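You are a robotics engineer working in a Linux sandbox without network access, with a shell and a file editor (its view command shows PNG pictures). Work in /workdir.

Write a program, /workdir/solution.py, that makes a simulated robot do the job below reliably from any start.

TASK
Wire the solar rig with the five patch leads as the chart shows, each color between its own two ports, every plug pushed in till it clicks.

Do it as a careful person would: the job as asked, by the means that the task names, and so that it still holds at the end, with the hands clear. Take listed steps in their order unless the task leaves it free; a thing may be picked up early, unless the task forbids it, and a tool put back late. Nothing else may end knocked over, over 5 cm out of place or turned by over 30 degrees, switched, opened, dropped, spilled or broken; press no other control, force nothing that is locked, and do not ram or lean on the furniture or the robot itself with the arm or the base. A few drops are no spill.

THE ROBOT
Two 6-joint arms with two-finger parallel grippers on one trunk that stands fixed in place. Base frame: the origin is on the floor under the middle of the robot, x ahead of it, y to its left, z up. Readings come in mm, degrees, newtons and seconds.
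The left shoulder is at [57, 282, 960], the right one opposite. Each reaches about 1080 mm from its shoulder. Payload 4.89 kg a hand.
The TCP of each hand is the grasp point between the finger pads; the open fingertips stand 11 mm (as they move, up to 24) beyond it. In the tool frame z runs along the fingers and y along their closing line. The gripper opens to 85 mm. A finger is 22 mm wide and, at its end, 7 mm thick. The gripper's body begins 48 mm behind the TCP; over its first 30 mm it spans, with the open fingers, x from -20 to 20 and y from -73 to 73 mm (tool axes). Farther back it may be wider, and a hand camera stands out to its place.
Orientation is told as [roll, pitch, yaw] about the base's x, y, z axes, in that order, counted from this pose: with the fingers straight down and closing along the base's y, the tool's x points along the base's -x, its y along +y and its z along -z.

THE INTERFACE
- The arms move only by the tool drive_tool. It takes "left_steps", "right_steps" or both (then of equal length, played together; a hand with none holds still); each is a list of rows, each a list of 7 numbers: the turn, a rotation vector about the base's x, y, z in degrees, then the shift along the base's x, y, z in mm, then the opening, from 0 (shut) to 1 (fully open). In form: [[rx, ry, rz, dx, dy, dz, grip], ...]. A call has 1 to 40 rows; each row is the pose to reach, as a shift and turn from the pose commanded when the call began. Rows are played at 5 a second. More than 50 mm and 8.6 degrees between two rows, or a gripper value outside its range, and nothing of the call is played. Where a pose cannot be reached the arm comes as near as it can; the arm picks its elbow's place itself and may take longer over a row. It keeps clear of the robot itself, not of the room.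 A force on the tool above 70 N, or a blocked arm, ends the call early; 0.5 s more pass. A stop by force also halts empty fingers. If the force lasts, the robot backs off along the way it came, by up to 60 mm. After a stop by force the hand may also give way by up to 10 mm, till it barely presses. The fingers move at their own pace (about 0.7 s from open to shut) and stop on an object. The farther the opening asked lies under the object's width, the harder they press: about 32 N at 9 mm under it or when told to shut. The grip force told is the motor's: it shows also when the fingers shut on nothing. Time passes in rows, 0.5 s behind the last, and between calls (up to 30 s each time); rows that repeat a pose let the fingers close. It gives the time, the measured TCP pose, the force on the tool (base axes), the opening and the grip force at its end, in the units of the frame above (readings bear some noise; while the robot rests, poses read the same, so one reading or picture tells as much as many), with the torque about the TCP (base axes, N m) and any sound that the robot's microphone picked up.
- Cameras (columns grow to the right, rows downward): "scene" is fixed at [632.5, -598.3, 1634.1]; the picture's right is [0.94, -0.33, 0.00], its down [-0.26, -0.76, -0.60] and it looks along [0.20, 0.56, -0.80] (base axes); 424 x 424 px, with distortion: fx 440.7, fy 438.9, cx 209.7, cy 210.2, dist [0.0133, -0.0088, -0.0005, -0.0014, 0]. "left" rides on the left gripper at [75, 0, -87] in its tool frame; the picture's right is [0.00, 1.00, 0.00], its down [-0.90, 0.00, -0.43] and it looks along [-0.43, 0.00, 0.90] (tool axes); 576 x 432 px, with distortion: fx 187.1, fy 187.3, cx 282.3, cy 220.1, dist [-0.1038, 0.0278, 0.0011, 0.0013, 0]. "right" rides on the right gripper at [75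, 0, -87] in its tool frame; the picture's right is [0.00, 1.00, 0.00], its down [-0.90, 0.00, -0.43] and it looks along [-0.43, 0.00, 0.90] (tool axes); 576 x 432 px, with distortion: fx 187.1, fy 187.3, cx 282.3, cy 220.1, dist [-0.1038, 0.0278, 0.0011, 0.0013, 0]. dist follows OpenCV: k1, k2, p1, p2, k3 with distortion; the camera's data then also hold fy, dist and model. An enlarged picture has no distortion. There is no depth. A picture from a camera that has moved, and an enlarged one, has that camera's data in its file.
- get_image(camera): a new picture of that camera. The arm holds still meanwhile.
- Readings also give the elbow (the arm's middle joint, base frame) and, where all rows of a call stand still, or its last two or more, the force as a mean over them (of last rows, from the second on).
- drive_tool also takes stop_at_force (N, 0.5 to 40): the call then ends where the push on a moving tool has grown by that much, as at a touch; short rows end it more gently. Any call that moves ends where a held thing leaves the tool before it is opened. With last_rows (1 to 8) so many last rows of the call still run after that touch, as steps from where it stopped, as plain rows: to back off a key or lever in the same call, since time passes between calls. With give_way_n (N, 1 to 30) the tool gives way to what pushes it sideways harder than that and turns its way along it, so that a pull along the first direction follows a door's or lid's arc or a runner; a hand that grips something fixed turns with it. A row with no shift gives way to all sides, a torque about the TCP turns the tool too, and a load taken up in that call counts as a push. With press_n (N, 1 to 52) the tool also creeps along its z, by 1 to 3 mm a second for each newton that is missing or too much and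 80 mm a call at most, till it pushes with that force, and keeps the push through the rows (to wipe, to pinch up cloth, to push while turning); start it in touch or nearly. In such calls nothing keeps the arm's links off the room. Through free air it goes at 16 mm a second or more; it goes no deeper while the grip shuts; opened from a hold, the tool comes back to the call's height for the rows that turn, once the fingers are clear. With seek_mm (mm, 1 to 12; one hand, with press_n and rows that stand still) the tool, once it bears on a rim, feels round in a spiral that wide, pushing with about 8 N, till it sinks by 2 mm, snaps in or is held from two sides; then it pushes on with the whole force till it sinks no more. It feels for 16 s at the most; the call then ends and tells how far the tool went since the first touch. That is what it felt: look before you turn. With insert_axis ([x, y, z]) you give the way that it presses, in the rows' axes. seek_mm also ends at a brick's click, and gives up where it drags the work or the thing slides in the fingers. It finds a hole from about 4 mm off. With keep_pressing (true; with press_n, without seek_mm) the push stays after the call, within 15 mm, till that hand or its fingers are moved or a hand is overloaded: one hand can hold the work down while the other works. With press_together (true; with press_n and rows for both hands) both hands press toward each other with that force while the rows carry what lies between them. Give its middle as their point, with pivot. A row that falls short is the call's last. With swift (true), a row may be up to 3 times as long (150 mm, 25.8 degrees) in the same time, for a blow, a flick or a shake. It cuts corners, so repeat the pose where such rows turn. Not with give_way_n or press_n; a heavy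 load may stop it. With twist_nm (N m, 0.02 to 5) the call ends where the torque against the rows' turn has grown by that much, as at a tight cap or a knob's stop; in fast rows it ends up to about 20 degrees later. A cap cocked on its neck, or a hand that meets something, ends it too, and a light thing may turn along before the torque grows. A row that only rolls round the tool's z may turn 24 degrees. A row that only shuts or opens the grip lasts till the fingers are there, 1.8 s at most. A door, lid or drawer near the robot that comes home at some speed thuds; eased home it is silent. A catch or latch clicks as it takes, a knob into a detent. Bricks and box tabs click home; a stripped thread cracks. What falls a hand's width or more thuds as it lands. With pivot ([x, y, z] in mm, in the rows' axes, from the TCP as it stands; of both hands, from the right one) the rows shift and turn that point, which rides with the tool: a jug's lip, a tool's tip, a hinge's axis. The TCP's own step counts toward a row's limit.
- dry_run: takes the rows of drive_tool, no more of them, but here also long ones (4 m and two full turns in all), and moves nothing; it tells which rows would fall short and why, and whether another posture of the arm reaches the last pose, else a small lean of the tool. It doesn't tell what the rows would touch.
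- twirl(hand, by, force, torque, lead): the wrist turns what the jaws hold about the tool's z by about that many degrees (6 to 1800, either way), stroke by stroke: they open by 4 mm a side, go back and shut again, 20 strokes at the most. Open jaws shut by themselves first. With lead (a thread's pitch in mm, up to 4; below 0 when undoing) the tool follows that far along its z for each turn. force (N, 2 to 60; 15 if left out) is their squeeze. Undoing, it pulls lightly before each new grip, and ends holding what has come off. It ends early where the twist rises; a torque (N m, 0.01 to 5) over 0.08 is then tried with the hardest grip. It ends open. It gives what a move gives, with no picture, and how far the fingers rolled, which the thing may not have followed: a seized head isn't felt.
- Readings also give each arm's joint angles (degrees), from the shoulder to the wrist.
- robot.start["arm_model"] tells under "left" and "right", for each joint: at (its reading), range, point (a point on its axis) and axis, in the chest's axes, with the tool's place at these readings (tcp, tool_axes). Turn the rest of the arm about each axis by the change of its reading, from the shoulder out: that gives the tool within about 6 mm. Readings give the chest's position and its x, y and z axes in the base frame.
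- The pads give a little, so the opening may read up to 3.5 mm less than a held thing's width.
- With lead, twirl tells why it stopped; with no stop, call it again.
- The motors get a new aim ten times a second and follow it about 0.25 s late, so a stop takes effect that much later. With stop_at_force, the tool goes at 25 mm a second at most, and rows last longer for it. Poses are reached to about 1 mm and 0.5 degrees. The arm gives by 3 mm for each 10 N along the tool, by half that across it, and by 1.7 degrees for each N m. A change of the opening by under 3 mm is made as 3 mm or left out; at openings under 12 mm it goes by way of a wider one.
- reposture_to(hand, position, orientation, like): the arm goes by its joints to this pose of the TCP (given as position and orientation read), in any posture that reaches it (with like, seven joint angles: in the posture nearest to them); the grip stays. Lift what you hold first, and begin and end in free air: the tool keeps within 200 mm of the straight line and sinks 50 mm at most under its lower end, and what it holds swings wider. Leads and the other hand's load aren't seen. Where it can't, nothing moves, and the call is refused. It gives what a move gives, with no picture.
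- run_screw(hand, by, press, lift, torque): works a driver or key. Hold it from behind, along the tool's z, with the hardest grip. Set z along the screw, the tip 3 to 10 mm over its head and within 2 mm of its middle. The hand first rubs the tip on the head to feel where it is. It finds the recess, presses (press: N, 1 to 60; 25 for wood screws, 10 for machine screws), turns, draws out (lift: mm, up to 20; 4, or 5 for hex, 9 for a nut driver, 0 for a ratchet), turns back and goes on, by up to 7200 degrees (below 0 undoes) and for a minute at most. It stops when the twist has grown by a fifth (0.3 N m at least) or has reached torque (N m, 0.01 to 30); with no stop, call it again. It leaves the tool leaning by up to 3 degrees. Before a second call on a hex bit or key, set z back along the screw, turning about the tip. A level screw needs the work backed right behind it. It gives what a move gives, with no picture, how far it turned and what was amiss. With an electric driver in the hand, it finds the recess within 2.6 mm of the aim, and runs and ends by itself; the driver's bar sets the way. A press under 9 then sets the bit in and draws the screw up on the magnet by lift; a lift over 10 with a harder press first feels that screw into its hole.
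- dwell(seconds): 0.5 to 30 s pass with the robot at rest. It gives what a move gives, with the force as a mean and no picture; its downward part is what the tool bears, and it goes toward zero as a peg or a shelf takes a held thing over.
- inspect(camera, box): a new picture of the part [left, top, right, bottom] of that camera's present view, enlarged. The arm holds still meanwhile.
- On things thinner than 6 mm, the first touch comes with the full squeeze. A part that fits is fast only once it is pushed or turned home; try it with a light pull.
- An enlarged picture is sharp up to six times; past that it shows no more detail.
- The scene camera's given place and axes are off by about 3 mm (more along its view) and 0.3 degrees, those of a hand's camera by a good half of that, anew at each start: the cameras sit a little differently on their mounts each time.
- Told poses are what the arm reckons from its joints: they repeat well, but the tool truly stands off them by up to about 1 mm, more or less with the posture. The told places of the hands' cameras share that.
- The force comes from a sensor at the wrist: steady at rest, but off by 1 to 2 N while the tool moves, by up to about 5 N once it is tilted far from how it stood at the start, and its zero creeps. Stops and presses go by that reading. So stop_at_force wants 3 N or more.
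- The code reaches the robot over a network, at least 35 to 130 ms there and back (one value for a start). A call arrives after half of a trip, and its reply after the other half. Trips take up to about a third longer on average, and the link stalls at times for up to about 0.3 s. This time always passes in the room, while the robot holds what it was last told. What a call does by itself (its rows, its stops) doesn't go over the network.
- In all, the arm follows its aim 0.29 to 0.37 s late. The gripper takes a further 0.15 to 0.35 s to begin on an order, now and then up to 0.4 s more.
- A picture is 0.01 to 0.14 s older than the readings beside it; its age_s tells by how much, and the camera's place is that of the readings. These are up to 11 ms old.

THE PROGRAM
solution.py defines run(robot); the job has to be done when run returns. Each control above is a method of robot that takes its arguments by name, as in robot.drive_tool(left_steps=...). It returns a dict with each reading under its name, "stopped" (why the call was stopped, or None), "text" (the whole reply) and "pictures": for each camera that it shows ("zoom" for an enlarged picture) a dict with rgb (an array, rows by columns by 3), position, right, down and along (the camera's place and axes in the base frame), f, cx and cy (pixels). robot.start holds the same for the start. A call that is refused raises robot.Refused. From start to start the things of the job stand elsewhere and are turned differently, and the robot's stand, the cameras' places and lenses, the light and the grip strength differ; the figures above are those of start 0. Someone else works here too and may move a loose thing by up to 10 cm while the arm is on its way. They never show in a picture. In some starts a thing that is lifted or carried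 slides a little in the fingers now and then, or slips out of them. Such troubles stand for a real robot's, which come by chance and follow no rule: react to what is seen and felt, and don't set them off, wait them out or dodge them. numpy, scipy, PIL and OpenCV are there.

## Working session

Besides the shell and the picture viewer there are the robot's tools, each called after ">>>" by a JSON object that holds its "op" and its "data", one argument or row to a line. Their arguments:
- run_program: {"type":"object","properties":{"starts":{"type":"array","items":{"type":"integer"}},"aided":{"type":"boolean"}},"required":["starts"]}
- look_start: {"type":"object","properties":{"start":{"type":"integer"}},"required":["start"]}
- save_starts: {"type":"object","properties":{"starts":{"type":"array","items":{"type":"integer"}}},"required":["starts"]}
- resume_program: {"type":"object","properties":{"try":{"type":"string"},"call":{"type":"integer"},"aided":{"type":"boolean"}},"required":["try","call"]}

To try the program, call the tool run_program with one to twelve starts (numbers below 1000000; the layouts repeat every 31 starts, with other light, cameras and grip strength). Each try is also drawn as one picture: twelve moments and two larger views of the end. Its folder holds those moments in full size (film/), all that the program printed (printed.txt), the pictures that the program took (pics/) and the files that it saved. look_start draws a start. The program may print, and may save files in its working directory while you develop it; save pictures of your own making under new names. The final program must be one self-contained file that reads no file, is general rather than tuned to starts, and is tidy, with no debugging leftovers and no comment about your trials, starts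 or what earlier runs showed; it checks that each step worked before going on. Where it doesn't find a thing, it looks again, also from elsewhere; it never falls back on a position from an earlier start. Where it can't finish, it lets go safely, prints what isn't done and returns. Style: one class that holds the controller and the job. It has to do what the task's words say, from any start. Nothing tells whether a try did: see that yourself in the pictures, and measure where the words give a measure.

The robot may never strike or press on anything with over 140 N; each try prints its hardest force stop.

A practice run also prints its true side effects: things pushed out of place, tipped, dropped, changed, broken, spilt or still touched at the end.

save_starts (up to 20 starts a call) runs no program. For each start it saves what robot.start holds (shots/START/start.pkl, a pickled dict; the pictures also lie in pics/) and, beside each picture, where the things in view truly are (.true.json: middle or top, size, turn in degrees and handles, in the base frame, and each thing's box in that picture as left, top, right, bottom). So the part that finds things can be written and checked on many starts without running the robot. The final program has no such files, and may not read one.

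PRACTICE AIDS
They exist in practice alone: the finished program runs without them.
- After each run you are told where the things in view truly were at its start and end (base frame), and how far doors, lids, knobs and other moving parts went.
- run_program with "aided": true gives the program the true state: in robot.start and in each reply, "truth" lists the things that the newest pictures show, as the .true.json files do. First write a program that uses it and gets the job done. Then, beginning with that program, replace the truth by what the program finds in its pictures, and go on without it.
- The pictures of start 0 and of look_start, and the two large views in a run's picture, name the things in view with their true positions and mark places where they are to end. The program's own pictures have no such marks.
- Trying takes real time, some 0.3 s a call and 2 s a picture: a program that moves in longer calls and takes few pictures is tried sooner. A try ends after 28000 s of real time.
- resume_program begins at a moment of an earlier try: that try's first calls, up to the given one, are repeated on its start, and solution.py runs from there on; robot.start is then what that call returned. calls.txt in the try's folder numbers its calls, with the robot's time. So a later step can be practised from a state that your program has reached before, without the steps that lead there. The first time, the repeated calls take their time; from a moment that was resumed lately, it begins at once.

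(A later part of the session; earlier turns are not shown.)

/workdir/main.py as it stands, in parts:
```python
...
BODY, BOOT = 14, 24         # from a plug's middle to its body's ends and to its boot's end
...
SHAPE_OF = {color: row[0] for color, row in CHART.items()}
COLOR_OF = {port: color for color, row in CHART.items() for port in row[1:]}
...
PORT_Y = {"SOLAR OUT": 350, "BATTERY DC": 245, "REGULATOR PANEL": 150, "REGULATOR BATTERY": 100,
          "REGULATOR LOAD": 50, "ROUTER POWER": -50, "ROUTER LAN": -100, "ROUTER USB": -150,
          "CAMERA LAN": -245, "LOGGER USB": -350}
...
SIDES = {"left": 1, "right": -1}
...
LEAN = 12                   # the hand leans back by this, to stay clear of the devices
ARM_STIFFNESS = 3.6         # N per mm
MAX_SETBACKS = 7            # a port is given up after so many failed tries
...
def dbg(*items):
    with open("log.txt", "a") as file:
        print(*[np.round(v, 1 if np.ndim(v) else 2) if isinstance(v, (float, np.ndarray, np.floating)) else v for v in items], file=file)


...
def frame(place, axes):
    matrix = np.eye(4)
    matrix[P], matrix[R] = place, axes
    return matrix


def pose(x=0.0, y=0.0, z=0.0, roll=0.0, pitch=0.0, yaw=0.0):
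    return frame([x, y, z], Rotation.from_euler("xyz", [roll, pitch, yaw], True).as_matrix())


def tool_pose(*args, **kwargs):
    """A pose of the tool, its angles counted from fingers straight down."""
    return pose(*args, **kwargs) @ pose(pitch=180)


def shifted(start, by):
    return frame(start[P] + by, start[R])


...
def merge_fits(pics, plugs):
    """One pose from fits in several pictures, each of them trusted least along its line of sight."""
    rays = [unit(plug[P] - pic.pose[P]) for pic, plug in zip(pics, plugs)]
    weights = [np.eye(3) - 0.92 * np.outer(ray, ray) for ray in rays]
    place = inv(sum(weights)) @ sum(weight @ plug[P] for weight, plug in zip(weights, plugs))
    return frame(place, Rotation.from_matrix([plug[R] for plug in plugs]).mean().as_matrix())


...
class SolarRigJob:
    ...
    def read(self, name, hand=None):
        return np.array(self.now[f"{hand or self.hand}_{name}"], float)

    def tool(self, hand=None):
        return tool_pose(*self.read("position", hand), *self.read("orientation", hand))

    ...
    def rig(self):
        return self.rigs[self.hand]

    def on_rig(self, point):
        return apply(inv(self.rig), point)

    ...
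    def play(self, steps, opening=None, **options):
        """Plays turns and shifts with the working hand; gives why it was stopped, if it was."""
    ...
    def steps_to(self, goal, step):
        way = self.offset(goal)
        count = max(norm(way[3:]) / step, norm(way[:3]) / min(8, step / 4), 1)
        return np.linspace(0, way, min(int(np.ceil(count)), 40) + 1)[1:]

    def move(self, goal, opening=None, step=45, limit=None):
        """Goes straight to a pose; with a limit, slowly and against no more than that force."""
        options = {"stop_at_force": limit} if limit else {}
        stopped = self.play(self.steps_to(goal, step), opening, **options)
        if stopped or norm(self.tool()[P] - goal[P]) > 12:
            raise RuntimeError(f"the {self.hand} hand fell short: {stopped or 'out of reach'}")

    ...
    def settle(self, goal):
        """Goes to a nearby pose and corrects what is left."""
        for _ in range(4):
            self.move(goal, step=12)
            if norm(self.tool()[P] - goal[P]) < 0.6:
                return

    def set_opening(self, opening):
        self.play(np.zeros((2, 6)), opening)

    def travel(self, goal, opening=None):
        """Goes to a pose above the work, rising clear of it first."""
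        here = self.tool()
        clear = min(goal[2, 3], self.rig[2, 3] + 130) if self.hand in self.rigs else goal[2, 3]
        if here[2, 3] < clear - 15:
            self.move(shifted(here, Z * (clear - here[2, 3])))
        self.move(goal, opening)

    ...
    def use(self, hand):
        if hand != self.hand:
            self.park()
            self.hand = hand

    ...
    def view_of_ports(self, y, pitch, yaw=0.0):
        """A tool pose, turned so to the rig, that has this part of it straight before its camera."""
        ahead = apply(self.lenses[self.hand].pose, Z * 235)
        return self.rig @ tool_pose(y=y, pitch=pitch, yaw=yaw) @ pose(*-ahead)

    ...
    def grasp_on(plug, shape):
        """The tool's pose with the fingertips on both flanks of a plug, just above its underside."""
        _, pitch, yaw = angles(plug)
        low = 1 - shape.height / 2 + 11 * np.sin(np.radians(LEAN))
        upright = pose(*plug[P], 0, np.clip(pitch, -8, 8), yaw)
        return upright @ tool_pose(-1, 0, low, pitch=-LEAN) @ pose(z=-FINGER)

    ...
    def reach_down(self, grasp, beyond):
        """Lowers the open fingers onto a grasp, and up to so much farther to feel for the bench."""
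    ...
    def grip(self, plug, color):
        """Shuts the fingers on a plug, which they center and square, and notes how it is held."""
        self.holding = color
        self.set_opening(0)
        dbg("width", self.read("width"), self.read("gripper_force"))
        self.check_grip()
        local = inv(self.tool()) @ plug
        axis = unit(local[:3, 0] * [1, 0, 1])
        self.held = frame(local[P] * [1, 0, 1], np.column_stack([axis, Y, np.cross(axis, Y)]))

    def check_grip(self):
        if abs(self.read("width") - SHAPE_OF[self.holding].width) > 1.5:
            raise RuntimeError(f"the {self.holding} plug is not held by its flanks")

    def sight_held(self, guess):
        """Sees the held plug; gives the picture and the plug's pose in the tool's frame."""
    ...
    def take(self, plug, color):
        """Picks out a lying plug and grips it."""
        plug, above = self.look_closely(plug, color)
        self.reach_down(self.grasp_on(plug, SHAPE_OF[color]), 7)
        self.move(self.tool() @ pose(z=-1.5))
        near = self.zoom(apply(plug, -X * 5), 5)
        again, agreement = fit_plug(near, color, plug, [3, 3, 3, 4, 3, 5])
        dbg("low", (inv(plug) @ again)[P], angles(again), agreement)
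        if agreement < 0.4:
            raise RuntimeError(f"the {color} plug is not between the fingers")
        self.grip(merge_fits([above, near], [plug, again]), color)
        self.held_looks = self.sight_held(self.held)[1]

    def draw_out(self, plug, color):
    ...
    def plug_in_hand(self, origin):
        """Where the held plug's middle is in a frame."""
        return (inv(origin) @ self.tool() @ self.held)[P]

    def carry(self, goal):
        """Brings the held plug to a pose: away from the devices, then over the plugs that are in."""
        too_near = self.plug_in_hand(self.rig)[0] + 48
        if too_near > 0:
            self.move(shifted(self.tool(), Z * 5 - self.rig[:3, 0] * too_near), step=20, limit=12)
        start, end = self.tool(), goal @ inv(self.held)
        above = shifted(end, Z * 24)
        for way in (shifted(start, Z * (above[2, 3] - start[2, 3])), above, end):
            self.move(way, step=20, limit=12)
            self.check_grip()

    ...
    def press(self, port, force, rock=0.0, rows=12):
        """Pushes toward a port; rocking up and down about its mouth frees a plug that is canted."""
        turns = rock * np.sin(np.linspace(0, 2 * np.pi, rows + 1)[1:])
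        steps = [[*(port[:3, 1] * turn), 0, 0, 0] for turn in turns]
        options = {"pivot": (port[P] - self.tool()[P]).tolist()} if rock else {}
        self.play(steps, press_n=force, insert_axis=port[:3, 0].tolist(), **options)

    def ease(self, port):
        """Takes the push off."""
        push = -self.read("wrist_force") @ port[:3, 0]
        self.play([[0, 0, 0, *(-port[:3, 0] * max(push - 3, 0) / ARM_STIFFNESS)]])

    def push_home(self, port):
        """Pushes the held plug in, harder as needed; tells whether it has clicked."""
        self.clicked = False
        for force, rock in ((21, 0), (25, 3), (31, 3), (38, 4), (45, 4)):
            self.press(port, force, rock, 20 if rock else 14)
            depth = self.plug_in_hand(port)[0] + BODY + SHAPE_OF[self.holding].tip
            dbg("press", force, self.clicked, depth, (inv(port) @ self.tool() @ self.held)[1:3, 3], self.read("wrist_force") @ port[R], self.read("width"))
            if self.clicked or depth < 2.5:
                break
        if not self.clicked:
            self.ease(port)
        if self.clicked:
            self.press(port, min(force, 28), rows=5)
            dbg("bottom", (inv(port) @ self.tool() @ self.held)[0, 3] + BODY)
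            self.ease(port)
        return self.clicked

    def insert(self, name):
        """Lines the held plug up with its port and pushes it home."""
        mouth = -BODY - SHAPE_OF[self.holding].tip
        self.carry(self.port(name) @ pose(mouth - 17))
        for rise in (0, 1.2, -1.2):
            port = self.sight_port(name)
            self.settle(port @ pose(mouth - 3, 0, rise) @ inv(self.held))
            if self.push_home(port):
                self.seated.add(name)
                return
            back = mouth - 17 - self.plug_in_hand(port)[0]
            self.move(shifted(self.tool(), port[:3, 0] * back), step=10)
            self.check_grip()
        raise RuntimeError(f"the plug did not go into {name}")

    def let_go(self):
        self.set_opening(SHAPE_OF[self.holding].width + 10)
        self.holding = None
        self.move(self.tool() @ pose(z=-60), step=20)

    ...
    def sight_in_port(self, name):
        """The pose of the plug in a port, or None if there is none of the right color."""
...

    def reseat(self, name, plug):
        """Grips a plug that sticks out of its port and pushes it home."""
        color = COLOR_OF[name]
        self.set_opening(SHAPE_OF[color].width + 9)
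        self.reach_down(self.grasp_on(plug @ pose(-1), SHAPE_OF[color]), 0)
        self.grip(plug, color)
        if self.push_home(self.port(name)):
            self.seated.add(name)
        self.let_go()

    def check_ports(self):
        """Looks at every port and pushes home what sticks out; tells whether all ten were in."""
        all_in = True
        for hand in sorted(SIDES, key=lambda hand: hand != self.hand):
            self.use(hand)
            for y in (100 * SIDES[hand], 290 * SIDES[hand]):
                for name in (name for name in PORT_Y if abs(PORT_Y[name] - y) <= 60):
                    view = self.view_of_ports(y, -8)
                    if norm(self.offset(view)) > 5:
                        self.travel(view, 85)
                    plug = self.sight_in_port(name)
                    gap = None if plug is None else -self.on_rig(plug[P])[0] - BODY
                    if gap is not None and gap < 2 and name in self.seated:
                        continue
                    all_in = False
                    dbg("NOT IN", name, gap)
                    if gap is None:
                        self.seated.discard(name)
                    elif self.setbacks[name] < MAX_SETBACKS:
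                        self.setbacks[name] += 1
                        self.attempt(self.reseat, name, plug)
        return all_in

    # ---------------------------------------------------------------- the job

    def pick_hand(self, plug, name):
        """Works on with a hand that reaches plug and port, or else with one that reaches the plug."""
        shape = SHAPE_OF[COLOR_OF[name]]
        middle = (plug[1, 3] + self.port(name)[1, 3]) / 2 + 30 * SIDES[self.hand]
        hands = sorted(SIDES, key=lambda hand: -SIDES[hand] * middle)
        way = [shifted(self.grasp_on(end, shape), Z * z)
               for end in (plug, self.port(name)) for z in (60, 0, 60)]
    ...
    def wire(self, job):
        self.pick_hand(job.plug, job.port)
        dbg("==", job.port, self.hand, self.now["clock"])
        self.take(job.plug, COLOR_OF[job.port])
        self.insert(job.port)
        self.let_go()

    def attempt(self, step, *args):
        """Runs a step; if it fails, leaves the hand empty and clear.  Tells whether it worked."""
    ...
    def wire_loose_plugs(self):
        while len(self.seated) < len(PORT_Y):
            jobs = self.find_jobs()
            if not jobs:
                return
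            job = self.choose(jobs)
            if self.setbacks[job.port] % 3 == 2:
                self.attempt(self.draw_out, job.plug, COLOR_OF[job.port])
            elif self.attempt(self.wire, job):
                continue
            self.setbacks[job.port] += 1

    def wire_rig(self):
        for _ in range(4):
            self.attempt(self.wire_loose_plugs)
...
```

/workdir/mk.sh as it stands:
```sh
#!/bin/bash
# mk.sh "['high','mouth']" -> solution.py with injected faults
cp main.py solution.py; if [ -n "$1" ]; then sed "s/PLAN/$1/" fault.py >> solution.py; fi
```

>>> {"op": "run_program", "data": {
  "starts": [3,4,5],
  "aided": true
}}

```text
start 3: the program ran to its end; ended at 881 s after 594 calls; force stops 0; side effects: none; picture: runs/016_start3/film.png
truly, at the start (base frame, mm): yellow patch lead middle [628.0, 319.0, 743.0]; yellow patch plug middle [724.0, 395.0, 746.0], turned -79.0 degrees; yellow patch plug middle [745.0, 282.0, 746.0], turned -79.0 degrees; red patch lead middle [686.0, 166.0, 744.0]; red patch plug middle [780.0, 243.0, 746.0], turned -78.0 degrees; red patch plug middle [803.0, 132.0, 746.0], turned -78.0 degrees; purple patch lead middle [639.0, 103.0, 743.0]; purple patch plug middle [748.0, 160.0, 746.0], turned -90.0 degrees; purple patch plug middle [747.0, 46.0, 746.0], turned -90.0 degrees; blue patch lead middle [687.0, -59.0, 743.0]; blue patch plug middle [792.0, 7.0, 746.0], turned -85.0 degrees; blue patch plug middle [801.0, -107.0, 746.0], turned -85.0 degrees; green patch lead middle [785.0, -380.0, 743.0]; green patch plug middle [835.0, -268.0, 745.0], turned -52.0 degrees; green patch plug middle [906.0, -358.0, 745.0], turned -52.0 degrees; brass panel nut middle [570.0,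 520.0, 765.0], turned -78.0 degrees
truly, at the end (base frame, mm): yellow patch lead middle [724.0, 266.0, 758.0]; yellow patch plug middle [801.0, 383.0, 776.0], turned -78.0 degrees; yellow patch plug middle [841.0, 187.0, 776.0], turned -79.0 degrees; red patch lead middle [745.0, 165.0, 759.0]; red patch plug middle [822.0, 280.0, 776.0], turned -78.0 degrees; red patch plug middle [851.0, 138.0, 776.0], turned -78.0 degrees; purple patch lead middle [766.0, 34.0, 759.0]; purple patch plug middle [861.0, 89.0, 776.0], turned -79.0 degrees; purple patch plug middle [881.0, -9.0, 776.0], turned -78.0 degrees; blue patch lead middle [803.0, -148.0, 758.0]; blue patch plug middle [893.0, -57.0, 776.0], turned -78.0 degrees; blue patch plug middle [922.0, -199.0, 776.0], turned -78.0 degrees; green patch lead middle [824.0, -226.0, 760.0]; green patch plug middle [901.0, -107.0, 776.0], turned -78.0 degrees; green patch plug middle [941.0, -303.0, 776.0], turned -79.0 degrees; brass panel nut middle [558.0, 578.0, 765.0], turned -78.0 degrees
Setback: the yellow plug is not held by its flanks
Setback: the red plug is not held by its flanks
Setback: fault
Setback: the green plug is not held by its flanks
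Setback: the yellow plug is not held by its flanks
Setback: the purple plug is not held by its flanks
All ten plugs are in.

start 4: the program ran to its end; ended at 882 s after 628 calls; force stops 0; side effects: none; picture: runs/016_start4/film.png
truly, at the start (base frame, mm): yellow patch lead middle [607.0, 286.0, 743.0]; yellow patch plug middle [688.0, 378.0, 746.0], turned -69.0 degrees; yellow patch plug middle [729.0, 272.0, 746.0], turned -69.0 degrees; red patch lead middle [637.0, 158.0, 743.0]; red patch plug middle [750.0, 206.0, 746.0], turned -95.0 degrees; red patch plug middle [741.0, 92.0, 746.0], turned -95.0 degrees; purple patch lead middle [683.0, -26.0, 743.0]; purple patch plug middle [777.0, 51.0, 746.0], turned -78.0 degrees; purple patch plug middle [800.0, -60.0, 746.0], turned -78.0 degrees; blue patch lead middle [715.0, -183.0, 743.0]; blue patch plug middle [811.0, -105.0, 746.0], turned -78.0 degrees; blue patch plug middle [834.0, -217.0, 746.0], turned -78.0 degrees; green patch lead middle [713.0, -289.0, 744.0]; green patch plug middle [791.0, -194.0, 745.0], turned -67.0 degrees; green patch plug middle [835.0, -299.0, 745.0], turned -67.0 degrees; black jack insert middle [652.0, 480.0, 758.0], turned -78.0 degrees
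truly, at the end (base frame, mm): yellow patch lead middle [688.0, 230.0, 759.0]; yellow patch plug middle [765.0, 348.0, 776.0], turned -78.0 degrees; yellow patch plug middle [805.0, 152.0, 775.0], turned -79.0 degrees; red patch lead middle [698.0, 157.0, 757.0]; red patch plug middle [786.0, 245.0, 776.0], turned -78.0 degrees; red patch plug middle [815.0, 103.0, 776.0], turned -78.0 degrees; purple patch lead middle [731.0, -15.0, 758.0]; purple patch plug middle [825.0, 54.0, 776.0], turned -78.0 degrees; purple patch plug middle [846.0, -44.0, 776.0], turned -79.0 degrees; blue patch lead middle [768.0, -186.0, 758.0]; blue patch plug middle [857.0, -92.0, 776.0], turned -78.0 degrees; blue patch plug middle [886.0, -235.0, 776.0], turned -79.0 degrees; green patch lead middle [788.0, -259.0, 760.0]; green patch plug middle [865.0, -142.0, 776.0], turned -78.0 degrees; green patch plug middle [906.0, -338.0, 776.0], turned -79.0 degrees; brass panel nut middle [522.0, 543.0, 765.0], turned -78.0 degrees
Setback: the yellow plug is not held by its flanks
Setback: the purple plug is not held by its flanks
Setback: fault
Setback: the green plug is not held by its flanks
Setback: the blue plug is not held by its flanks
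Setback: the red plug is not held by its flanks
Setback: something is in the way of the fingers
Setback: something is in the way of the fingers
All ten plugs are in.

start 5: the program ran to its end; ended at 914 s after 630 calls; force stops 0; side effects: none; picture: runs/016_start5/film.png
truly, at the start (base frame, mm): yellow patch lead middle [647.0, 255.0, 744.0]; yellow patch plug middle [713.0, 351.0, 746.0], turned -58.0 degrees; yellow patch plug middle [774.0, 255.0, 746.0], turned -58.0 degrees; red patch lead middle [633.0, 204.0, 743.0]; red patch plug middle [726.0, 287.0, 746.0], turned -95.0 degrees; red patch plug middle [715.0, 174.0, 746.0], turned -95.0 degrees; purple patch lead middle [596.0, 76.0, 743.0]; purple patch plug middle [648.0, 187.0, 747.0], turned -53.0 degrees; purple patch plug middle [716.0, 95.0, 746.0], turned -53.0 degrees; blue patch lead middle [714.0, -131.0, 743.0]; blue patch plug middle [812.0, -53.0, 746.0], turned -77.0 degrees; blue patch plug middle [833.0, -165.0, 746.0], turned -80.0 degrees; green patch lead middle [653.0, -166.0, 743.0]; green patch plug middle [760.0, -107.0, 746.0], turned -88.0 degrees; green patch plug middle [761.0, -221.0, 745.0], turned -90.0 degrees; brass panel nut middle [534.0, 555.0, 765.0], turned -78.0 degrees
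truly, at the end (base frame, mm): yellow patch lead middle [689.0, 299.0, 758.0]; yellow patch plug middle [765.0, 419.0, 776.0], turned -78.0 degrees; yellow patch plug middle [805.0, 223.0, 776.0], turned -79.0 degrees; red patch lead middle [735.0, 220.0, 767.0]; red patch plug middle [815.0, 174.0, 776.0], turned -78.0 degrees; red patch plug middle [786.0, 316.0, 776.0], turned -78.0 degrees; purple patch lead middle [731.0, 56.0, 759.0]; purple patch plug middle [825.0, 125.0, 776.0], turned -79.0 degrees; purple patch plug middle [846.0, 27.0, 776.0], turned -79.0 degrees; blue patch lead middle [768.0, -115.0, 758.0]; blue patch plug middle [857.0, -22.0, 776.0], turned -78.0 degrees; blue patch plug middle [886.0, -164.0, 776.0], turned -79.0 degrees; green patch lead middle [788.0, -188.0, 760.0]; green patch plug middle [865.0, -71.0, 776.0], turned -78.0 degrees; green patch plug middle [906.0, -267.0, 776.0], turned -79.0 degrees; brass panel nut middle [534.0, 555.0, 765.0], turned -78.0 degrees
Setback: the yellow plug is not held by its flanks
Setback: the purple plug is not held by its flanks
Setback: fault
Setback: the green plug is not held by its flanks
Setback: the blue plug is not held by its flanks
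Setback: the red plug is not where it was seen
Setback: the red plug is not held by its flanks
All ten plugs are in.
```

```bash
cd /workdir && for s in 3 4 5; do echo "#### $s"; grep -v "spot\|^rig\|^state\|^calib\|^covered\|^held\|^low\|^width\|^touch\|^close\|^sight\|FAULT None" runs/016_start$s/log.txt | awk '!/^check/ || $NF<0.7 || /\[ ?-[1-9]/' | cut -c1-130 | grep -v "snap None" | tr '\n' '|' | sed 's/|==/\n==/g'; echo; done
```

```text
#### 3
== SOLAR OUT left 66.4|FAULT high|   FAULT drop|HITCH 83.8 the yellow plug is not held by its flanks
== SOLAR OUT left 90.9|press 21 True 10.81 [ 0.3 -0.5] [-21.1   1.5   3.3] 12.8|bottom 0.77
== REGULATOR BATTERY left 128.4|FAULT mouth|   FAULT drop|press 21 False 14.42 [-0.5  0.4] [-20.8   3.8   3.8] 0.0|press 25 False 14.44 [-0.5  0.4] [-22.6   3.1   4.2] 0.0|press 31 False 14.4 [-0.6  0.5] [-32.    5.6   5.1] 0.0|press 38 False 14.42 [-0.5  0.4] [-35.9   6.6   6.1] 0.0|press 45 False 14.47 [-0.5  0.6] [-44.2   8.1   7.8] 0.0|HITCH 181.2 the red plug is not held by its flanks
== REGULATOR BATTERY left 187.5|press 21 True 10.61 [ 0.1 -0.5] [-21.    3.9   3.7] 12.8|bottom 0.58
== CAMERA LAN right 234.9|FAULT half|   half depth 0.46 None
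== ROUTER LAN right 271.5|FAULT off|press 21 False 0.57 [0.1 0. ] [-21.7  -2.2   4.6] 15.1|press 21 True 13.36 [0.1 0.4] [-15.6  -1.3   2.1] 15.1|bottom 0.34
== ROUTER POWER right 316.8|FAULT halfloose|   half depth 0.02 None|HITCH 351.1 fault
== ROUTER POWER right 353.9|press 21 True 10.54 [ 0.1 -0.3] [-22.7  -3.3   2.5] 12.8|bottom 0.52
== ROUTER USB right 395.0|FAULT pull|press 21 True 9.31 [0.  0.8] [-20.   -1.8   5. ] 17.3|bottom 0.37|   heard/stopped 435.0 pop None|   pulled pop [ 0.1 -0.6  1.1]
== LOGGER USB right 441.2|FAULT turn|   FAULT drop|HITCH 465.2 the green plug is not held by its flanks
== LOGGER USB right 473.3|SLIP [-1.1  0.8 -0.1] 0.04 -0.72 -0.85|press 21 False 5.52 [-0.4  0.2] [-22.   -1.3   4.8] 17.3|press 25 True 9.78 [-0.1 -0.1] [-23.5  -0.7   4.7] 16.7|bottom 0.71
== BATTERY DC left 522.6|FAULT half|   half depth 1.34 None
== REGULATOR PANEL left 554.1|FAULT mouth|   FAULT drop|press 21 False 14.55 [ 0.1 -0.4] [-19.5   3.    3.7] 0.0|press 25 False 14.63 [ 0.1 -0.4] [-23.1   2.1   4.4] 0.0|press 31 False 14.59 [ 0.1 -0.4] [-28.4   4.3   6.4] 0.0|press 38 False 14.57 [ 0.1 -0.4] [-33.4   5.9   7. ] 0.0|press 45 False 14.78 [-0.2 -0.2] [-44.    7.2   8.8] 0.0|HITCH 610.8 the yellow plug is not held by its flanks
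== REGULATOR PANEL left 616.7|press 21 True 10.46 [-0.2 -0.3] [-21.    3.7   3. ] 12.8|bottom 0.52
== REGULATOR LOAD left 658.0|FAULT high|   FAULT drop|HITCH 676.2 the purple plug is not held by its flanks
== REGULATOR LOAD left 682.1|press 21 True 10.04 [-0.1 -0.3] [-20.6   2.1   3.1] 12.8|bottom 0.04|check REGULATOR LOAD [ 0.5 -0.2 -0. ] [-1.   1.1 -0.3] 1.0|check BATTERY DC [ 0. -0.  0.] [ 0.  0. -0.] 0.0|NOT IN BATTERY DC None|check ROUTER USB [0. 0. 0.] [0. 0. 0.] 0.0|NOT IN ROUTER USB None|check CAMERA LAN [ 0.3 -0.1 -0. ] [-0.1 -0.1  0.7] 0.12|NOT IN CAMERA LAN None
== ROUTER USB right 736.3|press 21 True 9.42 [ 0.3 -0.3] [-23.3  -2.8   4. ] 17.3|bottom 0.46
== CAMERA LAN right 776.6|press 21 True 13.77 [ 0.2 -0.3] [-20.1  -2.8   3.2] 14.8|bottom 0.75
== BATTERY DC left 823.7|press 21 True 10.45 [-0.  -0.2] [-20.7   2.3   3.9] 12.8|bottom 0.45|check REGULATOR LOAD [ 0. -0. -0.] [-1.1  1.2 -0.5] 1.0|check BATTERY DC [ 0.5  0.1 -0. ] [-1.4  1.3 -0.2] 0.99|
#### 4
== SOLAR OUT left 62.8|FAULT high|   FAULT drop|HITCH 79.1 the yellow plug is not held by its flanks
== SOLAR OUT left 85.8|press 21 True 10.17 [ 0.3 -0.1] [-20.4   1.8   2.5] 12.8|bottom 0.17
== REGULATOR LOAD left 122.1|FAULT mouth|   FAULT drop|press 21 False 13.84 [-0.  -0.4] [-21.8   2.5   4.2] 0.0|press 25 False 13.77 [-0.  -0.3] [-23.4   4.2   4.7] 0.0|press 31 False 13.86 [-0.1 -0.3] [-30.    4.6   5.7] 0.0|press 38 False 13.87 [-0.3 -0.3] [-37.    5.9   5.8] 0.0|press 45 False 13.75 [-0.5 -0.3] [-42.7   5.8   7.4] 0.0|HITCH 171.8 the purple plug is not held by its flanks
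== REGULATOR LOAD left 177.8|press 21 True 10.47 [-0.1 -0.2] [-18.6   1.9   2.7] 12.8|bottom 0.44
== REGULATOR BATTERY left 220.3|FAULT half|   half depth 1.45 None
== REGULATOR PANEL left 252.3|FAULT off|press 21 True 10.68 [-2.4  0. ] [-20.8  -3.2   2.7] 12.8|bottom 0.68
== ROUTER POWER right 296.0|FAULT halfloose|   half depth 1.68 None|HITCH 321.4 fault
== ROUTER POWER right 324.0|press 21 False 6.7 [0.1 0.2] [-20.5  -0.9   3.5] 12.8|press 25 True 10.51 [-0.2 -0.1] [-23.2  -1.6   4.7] 12.8|bottom 0.52
== ROUTER LAN right 371.1|FAULT pull|press 21 True 13.52 [0.2 0.4] [-18.8  -1.5   5.6] 14.8|bottom 0.59|   heard/stopped 399.3 pop None|   pulled pop [2.2 0.6 0.4]
== ROUTER USB right 404.8|FAULT turn|   FAULT drop|HITCH 426.0 the green plug is not held by its flanks
== ROUTER USB right 432.4|press 21 True 9.52 [0.2 0. ] [-21.4  -0.9   3.2] 16.8|bottom 0.52
== LOGGER USB right 467.7|FAULT half|   half depth 1.11 None
== CAMERA LAN right 500.4|FAULT mouth|   FAULT drop|press 21 False 19.34 [ 0.2 -0.4] [-21.7   0.2   0.8] 0.0|press 25 False 19.37 [ 0.3 -0.5] [-24.4  -1.    2.4] 0.0|press 31 False 19.37 [ 0.2 -0.5] [-27.6   0.3   2.9] 0.0|press 38 False 19.43 [ 0.3 -0.6] [-37.9  -1.3   5.7] 0.0|press 45 False 19.43 [ 0.3 -0.6] [-42.8  -1.5   5.4] 0.0|HITCH 550.8 the blue plug is not held by its flanks
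== CAMERA LAN right 557.8|press 21 True 13.39 [0.1 0.9] [-19.5  -1.1   2.3] 14.8|bottom 0.45
== BATTERY DC left 602.1|FAULT high|   FAULT drop|HITCH 619.2 the red plug is not held by its flanks
== BATTERY DC left 625.1|press 21 True 10.57 [0. 0.] [-20.6   3.1   4.4] 12.8|bottom 0.57|check REGULATOR BATTERY [0. 0. 0.] [0. 0. 0.] 0.0|NOT IN REGULATOR BATTERY None|check BATTERY DC [ 0.2 -0.  -0. ] [-1.6  1.1 -0.4] 1.0|check ROUTER LAN [-8.7  2.5 -0. ] [-0.  -0.  -1.1] 0.09|NOT IN ROUTER LAN None|check LOGGER USB [0. 0. 0.] [0. 0. 0.] 0.0|NOT IN LOGGER USB None
== REGULATOR BATTERY left 686.6|HITCH 699.1 something is in the way of the fingers
== REGULATOR BATTERY left 702.9|HITCH 716.5 something is in the way of the fingers|draw 9 [-66.  125.9] [-1.  -0.2] 27.61|cord 2.8
== REGULATOR BATTERY left 743.6|press 21 True 10.16 [-0.   0.3] [-18.9   1.1   4.6] 12.8|bottom 0.13
== ROUTER LAN right 782.9|press 21 True 13.16 [0.2 0.8] [-18.8  -1.7   5.2] 14.8|bottom 0.16
== LOGGER USB right 825.0|press 21 True 10.1 [ 0.1 -0. ] [-21.4   1.3   3.7] 16.8|bottom 1.1|check BATTERY DC [ 0.4 -0.3 -0. ] [-1.3  0.7 -0.3] 0.98|
#### 5
== SOLAR OUT left 65.3|FAULT high|   FAULT drop|   heard/stopped 79.8 thud None|HITCH 82.4 the yellow plug is not held by its flanks
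== SOLAR OUT left 88.5|press 21 False 8.13 [ 0.1 -0.4] [-16.4   0.9   3.1] 12.8|press 25 True 10.8 [ 0.2 -0.5] [-26.3   3.9   4.8] 12.8|bottom 0.76
== ROUTER POWER left 132.9|FAULT mouth|   FAULT drop|press 21 False 14.02 [-0.2 -0.2] [-19.7   3.8   3.1] 0.0|press 25 False 13.98 [-0.3 -0.2] [-25.6   4.6   4.3] 0.0|press 31 False 14.09 [-0.2 -0.3] [-31.5   5.5   5.2] 0.0|press 38 False 14.07 [-0.3 -0.2] [-37.    8.4   6.9] 0.0|press 45 False 14.09 [-0.2 -0.1] [-43.8   9.    7.2] 0.0|HITCH 187.4 the purple plug is not held by its flanks
== REGULATOR LOAD left 193.1|press 21 True 10.35 [ 0.1 -0.2] [-19.9   4.    2.4] 12.8|bottom 0.35
== REGULATOR BATTERY left 235.1|FAULT half|   half depth -1.23 None
== REGULATOR PANEL left 267.5|FAULT off|press 21 False 6.54 [-2.2  0.3] [-23.   -3.    5.7] 12.8|press 25 True 10.69 [-2.2 -0.1] [-25.4  -4.4   3.8] 13.1|bottom 0.69
== ROUTER POWER left 312.2|FAULT halfloose|   half depth 0.34 None|HITCH 344.5 fault|draw 9 [-68. -53.] [-1.  0.] 60.67|cord 2.9
== ROUTER POWER left 370.1|press 21 True 10.61 [-0.3 -0.2] [-21.    4.2   1.8] 12.8|bottom 0.61
== ROUTER LAN right 410.5|FAULT pull|press 21 True 14.21 [ 0.2 -0.7] [-21.8  -1.2   1.7] 14.7|bottom 1.17|   heard/stopped 440.6 pop None|   pulled pop [ 0.2  0.9 -0.2]
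== ROUTER USB right 446.9|FAULT turn|   FAULT drop|HITCH 469.8 the green plug is not held by its flanks
== ROUTER USB right 477.4|press 21 True 9.32 [0.5 0. ] [-22.1  -0.6   3. ] 16.8|bottom 0.32
== LOGGER USB right 513.6|FAULT half|   half depth 0.42 None
== CAMERA LAN right 550.6|FAULT mouth|   FAULT drop|press 21 False 16.74 [-0.3  0.1] [-19.5  -0.4   3.3] 0.0|press 25 False 16.77 [-0.2  0. ] [-21.7  -0.2   3.5] 0.0|press 31 False 16.8 [-0.2  0. ] [-29.   -1.3   4.4] 0.0|press 38 False 16.82 [-0.2 -0.1] [-35.6   0.6   6. ] 0.0|press 45 False 17.16 [-0.  -0.5] [-42.3  -0.9   6. ] 0.0|HITCH 601.0 the blue plug is not held by its flanks
== CAMERA LAN right 607.2|press 21 True 13.98 [ 0.1 -0.1] [-18.8  -0.5   1.6] 14.7|bottom 1.08
== BATTERY DC left 656.9|HITCH 661.4 the red plug is not where it was seen
== BATTERY DC left 664.8|FAULT high|   FAULT drop|HITCH 682.7 the red plug is not held by its flanks|draw 9 [-69.7 104.6] [-1.  -0.3] 50.81|cord 3.2
== BATTERY DC left 710.7|press 21 True 9.84 [-0.  -0.3] [-16.6   1.4   3.6] 12.8|bottom 0.25|check REGULATOR BATTERY [0. 0. 0.] [ 0.  0. -0.] 0.0|NOT IN REGULATOR BATTERY None|check REGULATOR LOAD [ 0.2  0.4 -0. ] [-1.1  0.6 -0.3] 1.0|check BATTERY DC [ 0.7  0.2 -0. ] [-1.   0.9  0.1] 0.94|check ROUTER LAN [-6.9 -0.4 -0. ] [-0.  -0.   0.2] 0.07|NOT IN ROUTER LAN None|check LOGGER USB [0. 0. 0.] [0. 0. 0.] 0.0|NOT IN LOGGER USB None
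== ROUTER LAN right 766.0|press 21 True 13.78 [ 0.2 -0.2] [-18.4  -2.1   3.4] 14.7|bottom 0.78
== LOGGER USB right 807.8|press 21 True 10.21 [-0.2 -0.1] [-22.6   1.8   2.7] 16.8|bottom 1.25
== REGULATOR BATTERY left 854.3|press 21 True 10.91 [0.2 0. ] [-20.2   3.8   3.7] 12.8|bottom 0.91|check BATTERY DC [ 0.4  0.2 -0. ] [-1.2  0.9  0.5] 0.96|
```

```bash
cd /workdir && python3 - <<'EOF'
s=open('main.py').read()
def rep(a,b):
    global s
    assert s.count(a)==1,(s.count(a),a)
    s=s.replace(a,b)
def between(a,b,new):
    global s
    i=s.index(a); j=s.index(b,i)
    s=s[:i]+new+s[j:]
between('    def push_home(self, port):','    def let_go(self):','''    def push_home(self, port):
        """Pushes the held plug in, harder as needed, till it clicks; else draws it back."""
        tip = SHAPE_OF[self.holding].tip
        self.check_grip()
        self.clicked = False
        for force, rock in ((21, 0), (25, 3), (31, 3), (38, 4), (45, 4)):
            self.press(port, force, rock, 20 if rock else 14)
            depth = self.plug_in_hand(port)[0] + BODY + tip
            dbg("press", force, self.clicked, depth, (inv(port) @ self.tool() @ self.held)[1:3, 3], self.read("wrist_force") @ port[R], self.read("width"))
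            if self.clicked or not 2.5 < depth < tip + 3:
                break
        if not self.clicked:
            self.ease(port)
        if self.clicked:
            self.press(port, min(force, 28), rows=5)
            dbg("bottom", (inv(port) @ self.tool() @ self.held)[0, 3] + BODY)
            self.ease(port)
            return True
        self.move(shifted(self.tool(), -port[:3, 0] * (depth + STANDOFF)), step=10)
        return False

    def insert(self, name):
        """Lines the held plug up with its port and pushes it home."""
        mouth = -BODY - SHAPE_OF[self.holding].tip
        for rise in (0, 1.2, -1.2):
            self.check_grip()
            port = self.sight_port(name)
            self.settle(port @ pose(mouth - 3, 0, rise) @ inv(self.held))
            if self.push_home(port):
                return
        raise RuntimeError(f"the plug did not go into {name}")

''')
rep('''    def carry(self, goal):
        """Brings the held plug to a pose: away from the devices, then over the plugs that are in."""
''','''    def carry(self, name):
        """Brings the held plug before a port: away from the devices, then over the other plugs."""
        goal = self.port(name) @ pose(-BODY - SHAPE_OF[self.holding].tip - STANDOFF)
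''')
rep('''ARM_STIFFNESS = 3.6 ''','''STANDOFF = 17               # from a plug's tip to its port while both are sighted
ARM_STIFFNESS = 3.6 ''')
between('    def reseat(self, name, plug):','    # ---------------------------------------------------------------- the job','''    def reseat(self, name, plug):
        """Grips a plug that sticks out of its port and pushes it home."""
        color = COLOR_OF[name]
        self.set_opening(SHAPE_OF[color].width + 9)
        self.reach_down(self.grasp_on(plug @ pose(-1), SHAPE_OF[color]), 0)
        self.grip(plug, color)
        self.held = self.held_looks
        if not self.push_home(self.port(name)):
            self.insert(name)
        self.seated.add(name)
        self.let_go()

    def check_port(self, name):
        """Looks at a port and pushes home what sticks out of it; tells whether all was well."""
        self.travel(self.view_of_ports(PORT_Y[name], -8), 85)
        plug = self.sight_in_port(name)
        if plug is not None and self.on_rig(plug[P])[0] > -BODY - 1 and name in self.seated:
            return True
        dbg("NOT IN", name, None if plug is None else self.on_rig(plug[P])[0] + BODY)
        self.seated.discard(name)
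        if plug is not None:
            self.attempt(self.reseat, name, plug)
        return False

    def check_ports(self):
        """Checks every port with the hand on its side; tells whether all was well."""
        results = []
        for name in sorted(PORT_Y, key=lambda name: -PORT_Y[name] * SIDES[self.hand]):
            self.use("left" if PORT_Y[name] > 0 else "right")
            results.append(self.check_port(name))
        return all(results)

''')
rep('''        self.held = frame(local[P] * [1, 0, 1], np.column_stack([axis, Y, np.cross(axis, Y)]))
''','''        self.held = frame(local[P] * [1, 0, 1], np.column_stack([axis, Y, np.cross(axis, Y)]))
        self.held_looks = self.sight_held(self.held)[1]
''')
rep('''        self.grip(merge_fits([above, near], [plug, again]), color)
        self.held_looks = self.sight_held(self.held)[1]
''','''        self.grip(merge_fits([above, near], [plug, again]), color)
''')
rep('''        self.insert(job.port)
        self.let_go()
''','''        self.carry(job.port)
        self.insert(job.port)
        self.seated.add(job.port)
        self.let_go()
''')
rep('''            elif self.attempt(self.wire, job):
                continue
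            self.setbacks[job.port] += 1
''','''            elif self.attempt(self.wire, job):
                continue
            else:
                self.attempt(self.check_port, job.port)
            self.setbacks[job.port] += 1
''')
open('main.py','w').write(s)
EOF
cat > fault.py <<'EOF'


class Faulty(SolarRigJob):
    plan = PLAN
    count = 0
    fault = None

    def drop(self):
        dbg("   FAULT drop")
        self.set_opening(35)
        self.set_opening(0)

    def carry(self, name):
        self.fault = self.plan[self.count] if self.count < len(self.plan) else None
        self.count += 1
        dbg("FAULT", self.fault)
        if self.fault in ("turn", "turnback"):
            self.move(shifted(self.tool(), Z * 25 - self.rig[:3, 0] * 40))
            self.move(self.tool() @ pose(yaw=80 if self.fault == "turn" else -120), step=20)
            self.drop()
            self.check_grip()
        if self.fault == "high":
            self.move(shifted(self.tool(), Z * 55), step=20)
            self.drop()
        if self.fault == "roll":
            self.move(shifted(self.tool(), Z * 60 - self.rig[:3, 0] * 40), step=20)
            at = self.tool() @ self.held
            self.move(at @ pose(roll=55) @ inv(self.held), step=20)
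            self.drop()
            self.travel(self.rig @ tool_pose(-125, 40, 200))
            self.check_grip()
        super().carry(name)

    def insert(self, name):
        super().insert(name)
        if self.fault in ("pull", "tug"):
            self.play(self.steps_to(shifted(self.tool(), -self.rig[:3, 0] * 30), 4)[:8 if self.fault == "pull" else 1])
            for _ in range(12):
                if "pop" in str(self.now.get("heard")) or self.fault == "pull":
                    break
                self.play([[0, 0, 0, *(-self.rig[:3, 0] * 1.0)]])
            dbg("   pulled", self.now.get("heard"), self.read("wrist_force"), self.plug_in_hand(self.port(name))[0] + BODY)
        self.fault = None

    def sight_port(self, name):
        port = super().sight_port(name)
        if self.fault == "off":
            self.fault = None
            return port @ pose(y=3.5)
        return port

    def push_home(self, port):
        if self.fault == "mouth":
            self.fault = None
            self.drop()
        if self.fault in ("half", "halfloose"):
            self.press(port, 9, rows=12)
            dbg("   half depth", self.plug_in_hand(port)[0] + BODY + SHAPE_OF[self.holding].tip, self.now.get("heard"))
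            self.ease(port)
            if self.fault == "half":
                return True
            self.fault = None
            self.let_go()
            raise RuntimeError("fault")
        return super().push_home(port)


def run(robot):
    Faulty(robot).run()
EOF
./mk.sh "['half','halfloose','tug','off','mouth',None,'roll',None,'halfloose','tug','half','turnback',None,'roll']"; python3 -c "import solution"
cat > short.sh <<'EOF'
#!/bin/bash
for d in "$@"; do echo "#### $d"; grep -v "spot\|^rig\|^state\|^calib\|^covered\|^held\|^low\|^width\|^touch\|^close\|^sight\|FAULT None\|^bottom" $d/log.txt | awk '!/^check/ || $NF<0.7 || /^check [A-Z ]*\[ ?-([1-9]|0\.[3-9])/' | sed -E 's/^(press [0-9]+ [A-Za-z]+ [-0-9.]+).*/\1/' | cut -c1-110 | grep -v "snap None" | tr '\n' '|' | sed 's/|==/\n==/g' | grep -v '^== [A-Za-z .0-9]*|press 21 True [0-9.]*$'; done
EOF
chmod +x short.sh
```

```text
(no output)
```

>>> {"op": "run_program", "data": {
  "starts": [6,7,11],
  "aided": true
}}

```text
start 6: the program ran to its end; ended at 1105 s after 826 calls; force stops 0; side effects: none; picture: runs/017_start6/film.png
truly, at the start (base frame, mm): yellow patch lead middle [591.0, 283.0, 744.0]; yellow patch plug middle [694.0, 365.0, 746.0], turned -81.0 degrees; yellow patch plug middle [697.0, 244.0, 747.0], turned -71.0 degrees; red patch lead middle [627.0, 165.0, 744.0]; red patch plug middle [750.0, 190.0, 746.0], turned -101.0 degrees; red patch plug middle [714.0, 84.0, 746.0], turned -108.0 degrees; purple patch lead middle [683.0, -26.0, 743.0]; purple patch plug middle [777.0, 51.0, 746.0], turned -78.0 degrees; purple patch plug middle [800.0, -60.0, 746.0], turned -78.0 degrees; blue patch lead middle [679.0, -184.0, 743.0]; blue patch plug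 middle [782.0, -115.0, 746.0], turned -84.0 degrees; blue patch plug middle [795.0, -228.0, 746.0], turned -84.0 degrees; green patch lead middle [706.0, -394.0, 743.0]; green patch plug middle [755.0, -282.0, 745.0], turned -52.0 degrees; green patch plug middle [826.0, -371.0, 745.0], turned -52.0 degrees; black jack insert middle [652.0, 480.0, 758.0], turned -78.0 degrees
truly, at the end (base frame, mm): yellow patch lead middle [700.0, 223.0, 768.0]; yellow patch plug middle [805.0, 152.0, 776.0], turned -78.0 degrees; yellow patch plug middle [765.0, 348.0, 776.0], turned -79.0 degrees; red patch lead middle [708.0, 194.0, 762.0]; red patch plug middle [786.0, 245.0, 776.0], turned -79.0 degrees; red patch plug middle [814.0, 103.0, 776.0], turned -80.0 degrees; purple patch lead middle [731.0, -18.0, 759.0]; purple patch plug middle [825.0, 54.0, 776.0], turned -79.0 degrees; purple patch plug middle [846.0, -44.0, 776.0], turned -79.0 degrees; blue patch lead middle [767.0, -184.0, 757.0]; blue patch plug middle [857.0, -92.0, 776.0], turned -78.0 degrees; blue patch plug middle [886.0, -235.0, 776.0], turned -79.0 degrees; green patch lead middle [788.0, -258.0, 760.0]; green patch plug middle [865.0, -142.0, 776.0], turned -79.0 degrees; green patch plug middle [905.0, -337.0, 776.0], turned -81.0 degrees; brass panel nut middle [522.0, 543.0, 765.0], turned -78.0 degrees
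Setback: fault
Setback: the purple plug is not held by its flanks
Setback: the purple plug is not where it was seen
Setback: the purple plug is not held by its flanks
Setback: the blue plug is not held by its flanks
Setback: fault
Setback: the green plug is not where it was seen
Setback: the yellow plug is not held by its flanks
Setback: something is in the way of the fingers
Setback: the blue plug is not held by its flanks
Setback: something is in the way of the fingers
Setback: something is in the way of the fingers
Setback: something is in the way of the fingers
Setback: the left hand fell short: stopped in row 6 (left hand): the force on the tool changed by as much as was asked; the commanded pose now lies on the row's line, as far along as the tool got
All ten plugs are in.

start 7: the program ran to its end; ended at 825 s after 596 calls; force stops 0; side effects: none; picture: runs/017_start7/film.png
truly, at the start (base frame, mm): yellow patch lead middle [609.0, 327.0, 743.0]; yellow patch plug middle [720.0, 379.0, 746.0], turned -93.0 degrees; yellow patch plug middle [714.0, 265.0, 746.0], turned -93.0 degrees; red patch lead middle [650.0, 130.0, 743.0]; red patch plug middle [745.0, 208.0, 746.0], turned -78.0 degrees; red patch plug middle [768.0, 96.0, 746.0], turned -78.0 degrees; purple patch lead middle [658.0, 28.0, 744.0]; purple patch plug middle [716.0, 137.0, 746.0], turned -55.0 degrees; purple patch plug middle [779.0, 42.0, 746.0], turned -55.0 degrees; blue patch lead middle [709.0, -157.0, 743.0]; blue patch plug middle [822.0, -106.0, 746.0], turned -93.0 degrees; blue patch plug middle [816.0, -219.0, 746.0], turned -93.0 degrees; green patch lead middle [689.0, -398.0, 743.0]; green patch plug middle [749.0, -291.0, 745.0], turned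 -57.0 degrees; green patch plug middle [811.0, -387.0, 745.0], turned -57.0 degrees; brass panel nut middle [534.0, 484.0, 765.0], turned -78.0 degrees
truly, at the end (base frame, mm): yellow patch lead middle [688.0, 229.0, 759.0]; yellow patch plug middle [765.0, 348.0, 776.0], turned -78.0 degrees; yellow patch plug middle [805.0, 152.0, 776.0], turned -79.0 degrees; red patch lead middle [699.0, 151.0, 757.0]; red patch plug middle [786.0, 245.0, 776.0], turned -78.0 degrees; red patch plug middle [815.0, 103.0, 776.0], turned -78.0 degrees; purple patch lead middle [731.0, -15.0, 759.0]; purple patch plug middle [825.0, 54.0, 776.0], turned -78.0 degrees; purple patch plug middle [846.0, -44.0, 776.0], turned -78.0 degrees; blue patch lead middle [767.0, -175.0, 757.0]; blue patch plug middle [857.0, -93.0, 776.0], turned -78.0 degrees; blue patch plug middle [886.0, -235.0, 775.0], turned -78.0 degrees; green patch lead middle [788.0, -262.0, 758.0]; green patch plug middle [865.0, -144.0, 775.0], turned -74.0 degrees; green patch plug middle [906.0, -338.0, 776.0], turned -78.0 degrees; brass panel nut middle [522.0, 543.0, 765.0], turned -78.0 degrees
Setback: fault
Setback: the red plug is not held by its flanks
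Setback: the yellow plug is not held by its flanks
Setback: fault
Setback: the blue plug is not held by its flanks
Setback: the purple plug is not held by its flanks
All ten plugs are in.

start 11: the program ran to its end; ended at 1041 s after 715 calls; force stops 0; side effects: none; picture: runs/017_start11/film.png
truly, at the start (base frame, mm): yellow patch lead middle [595.0, 151.0, 743.0]; yellow patch plug middle [656.0, 257.0, 746.0], turned -57.0 degrees; yellow patch plug middle [717.0, 161.0, 746.0], turned -57.0 degrees; red patch lead middle [629.0, 4.0, 744.0]; red patch plug middle [719.0, 84.0, 746.0], turned -75.0 degrees; red patch plug middle [748.0, -26.0, 746.0], turned -78.0 degrees; purple patch lead middle [678.0, -91.0, 744.0]; purple patch plug middle [724.0, 23.0, 746.0], turned -51.0 degrees; purple patch plug middle [792.0, -62.0, 746.0], turned -46.0 degrees; blue patch lead middle [714.0, -184.0, 744.0]; blue patch plug middle [809.0, -105.0, 747.0], turned -78.0 degrees; blue patch plug middle [834.0, -217.0, 746.0], turned -78.0 degrees; green patch lead middle [684.0, -271.0, 744.0]; green patch plug middle [761.0, -175.0, 745.0], turned -66.0 degrees; green patch plug middle [804.0, -281.0, 745.0], turned -66.0 degrees; brass panel nut middle [534.0, 484.0, 765.0], turned -78.0 degrees
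truly, at the end (base frame, mm): yellow patch lead middle [633.0, 260.0, 750.0]; yellow patch plug middle [765.0, 348.0, 775.0], turned -78.0 degrees; yellow patch plug middle [689.0, 134.0, 746.0], turned -105.0 degrees; red patch lead middle [697.0, 150.0, 764.0]; red patch plug middle [786.0, 244.0, 777.0], turned -76.0 degrees; red patch plug middle [815.0, 103.0, 777.0], turned -79.0 degrees; purple patch lead middle [697.0, -33.0, 752.0]; purple patch plug middle [825.0, 54.0, 776.0], turned -78.0 degrees; purple patch plug middle [764.0, -86.0, 746.0], turned -61.0 degrees; blue patch lead middle [725.0, -193.0, 750.0]; blue patch plug middle [756.0, -108.0, 747.0], turned -87.0 degrees; blue patch plug middle [886.0, -234.0, 776.0], turned -81.0 degrees; green patch lead middle [788.0, -261.0, 760.0]; green patch plug middle [865.0, -142.0, 776.0], turned -77.0 degrees; green patch plug middle [906.0, -338.0, 776.0], turned -79.0 degrees; brass panel nut middle [522.0, 543.0, 765.0], turned -78.0 degrees
Setback: fault
Setback: the green plug is not held by its flanks
Setback: the green plug is not held by its flanks
Setback: fault
Setback: the yellow plug has slid too far in the fingers
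Setback: something is in the way of the fingers
Setback: something is in the way of the fingers
Setback: something is in the way of the fingers
Setback: something is in the way of the fingers
Setback: something is in the way of the fingers
Setback: something is in the way of the fingers
Setback: something is in the way of the fingers
Setback: something is in the way of the fingers
Setback: something is in the way of the fingers
Setback: something is in the way of the fingers
Setback: the yellow plug is not held by its flanks
Setback: the left hand fell short: out of reach
Setback: the left hand fell short: out of reach
Not done: no plug clicked into REGULATOR PANEL, ROUTER POWER, ROUTER LAN
```

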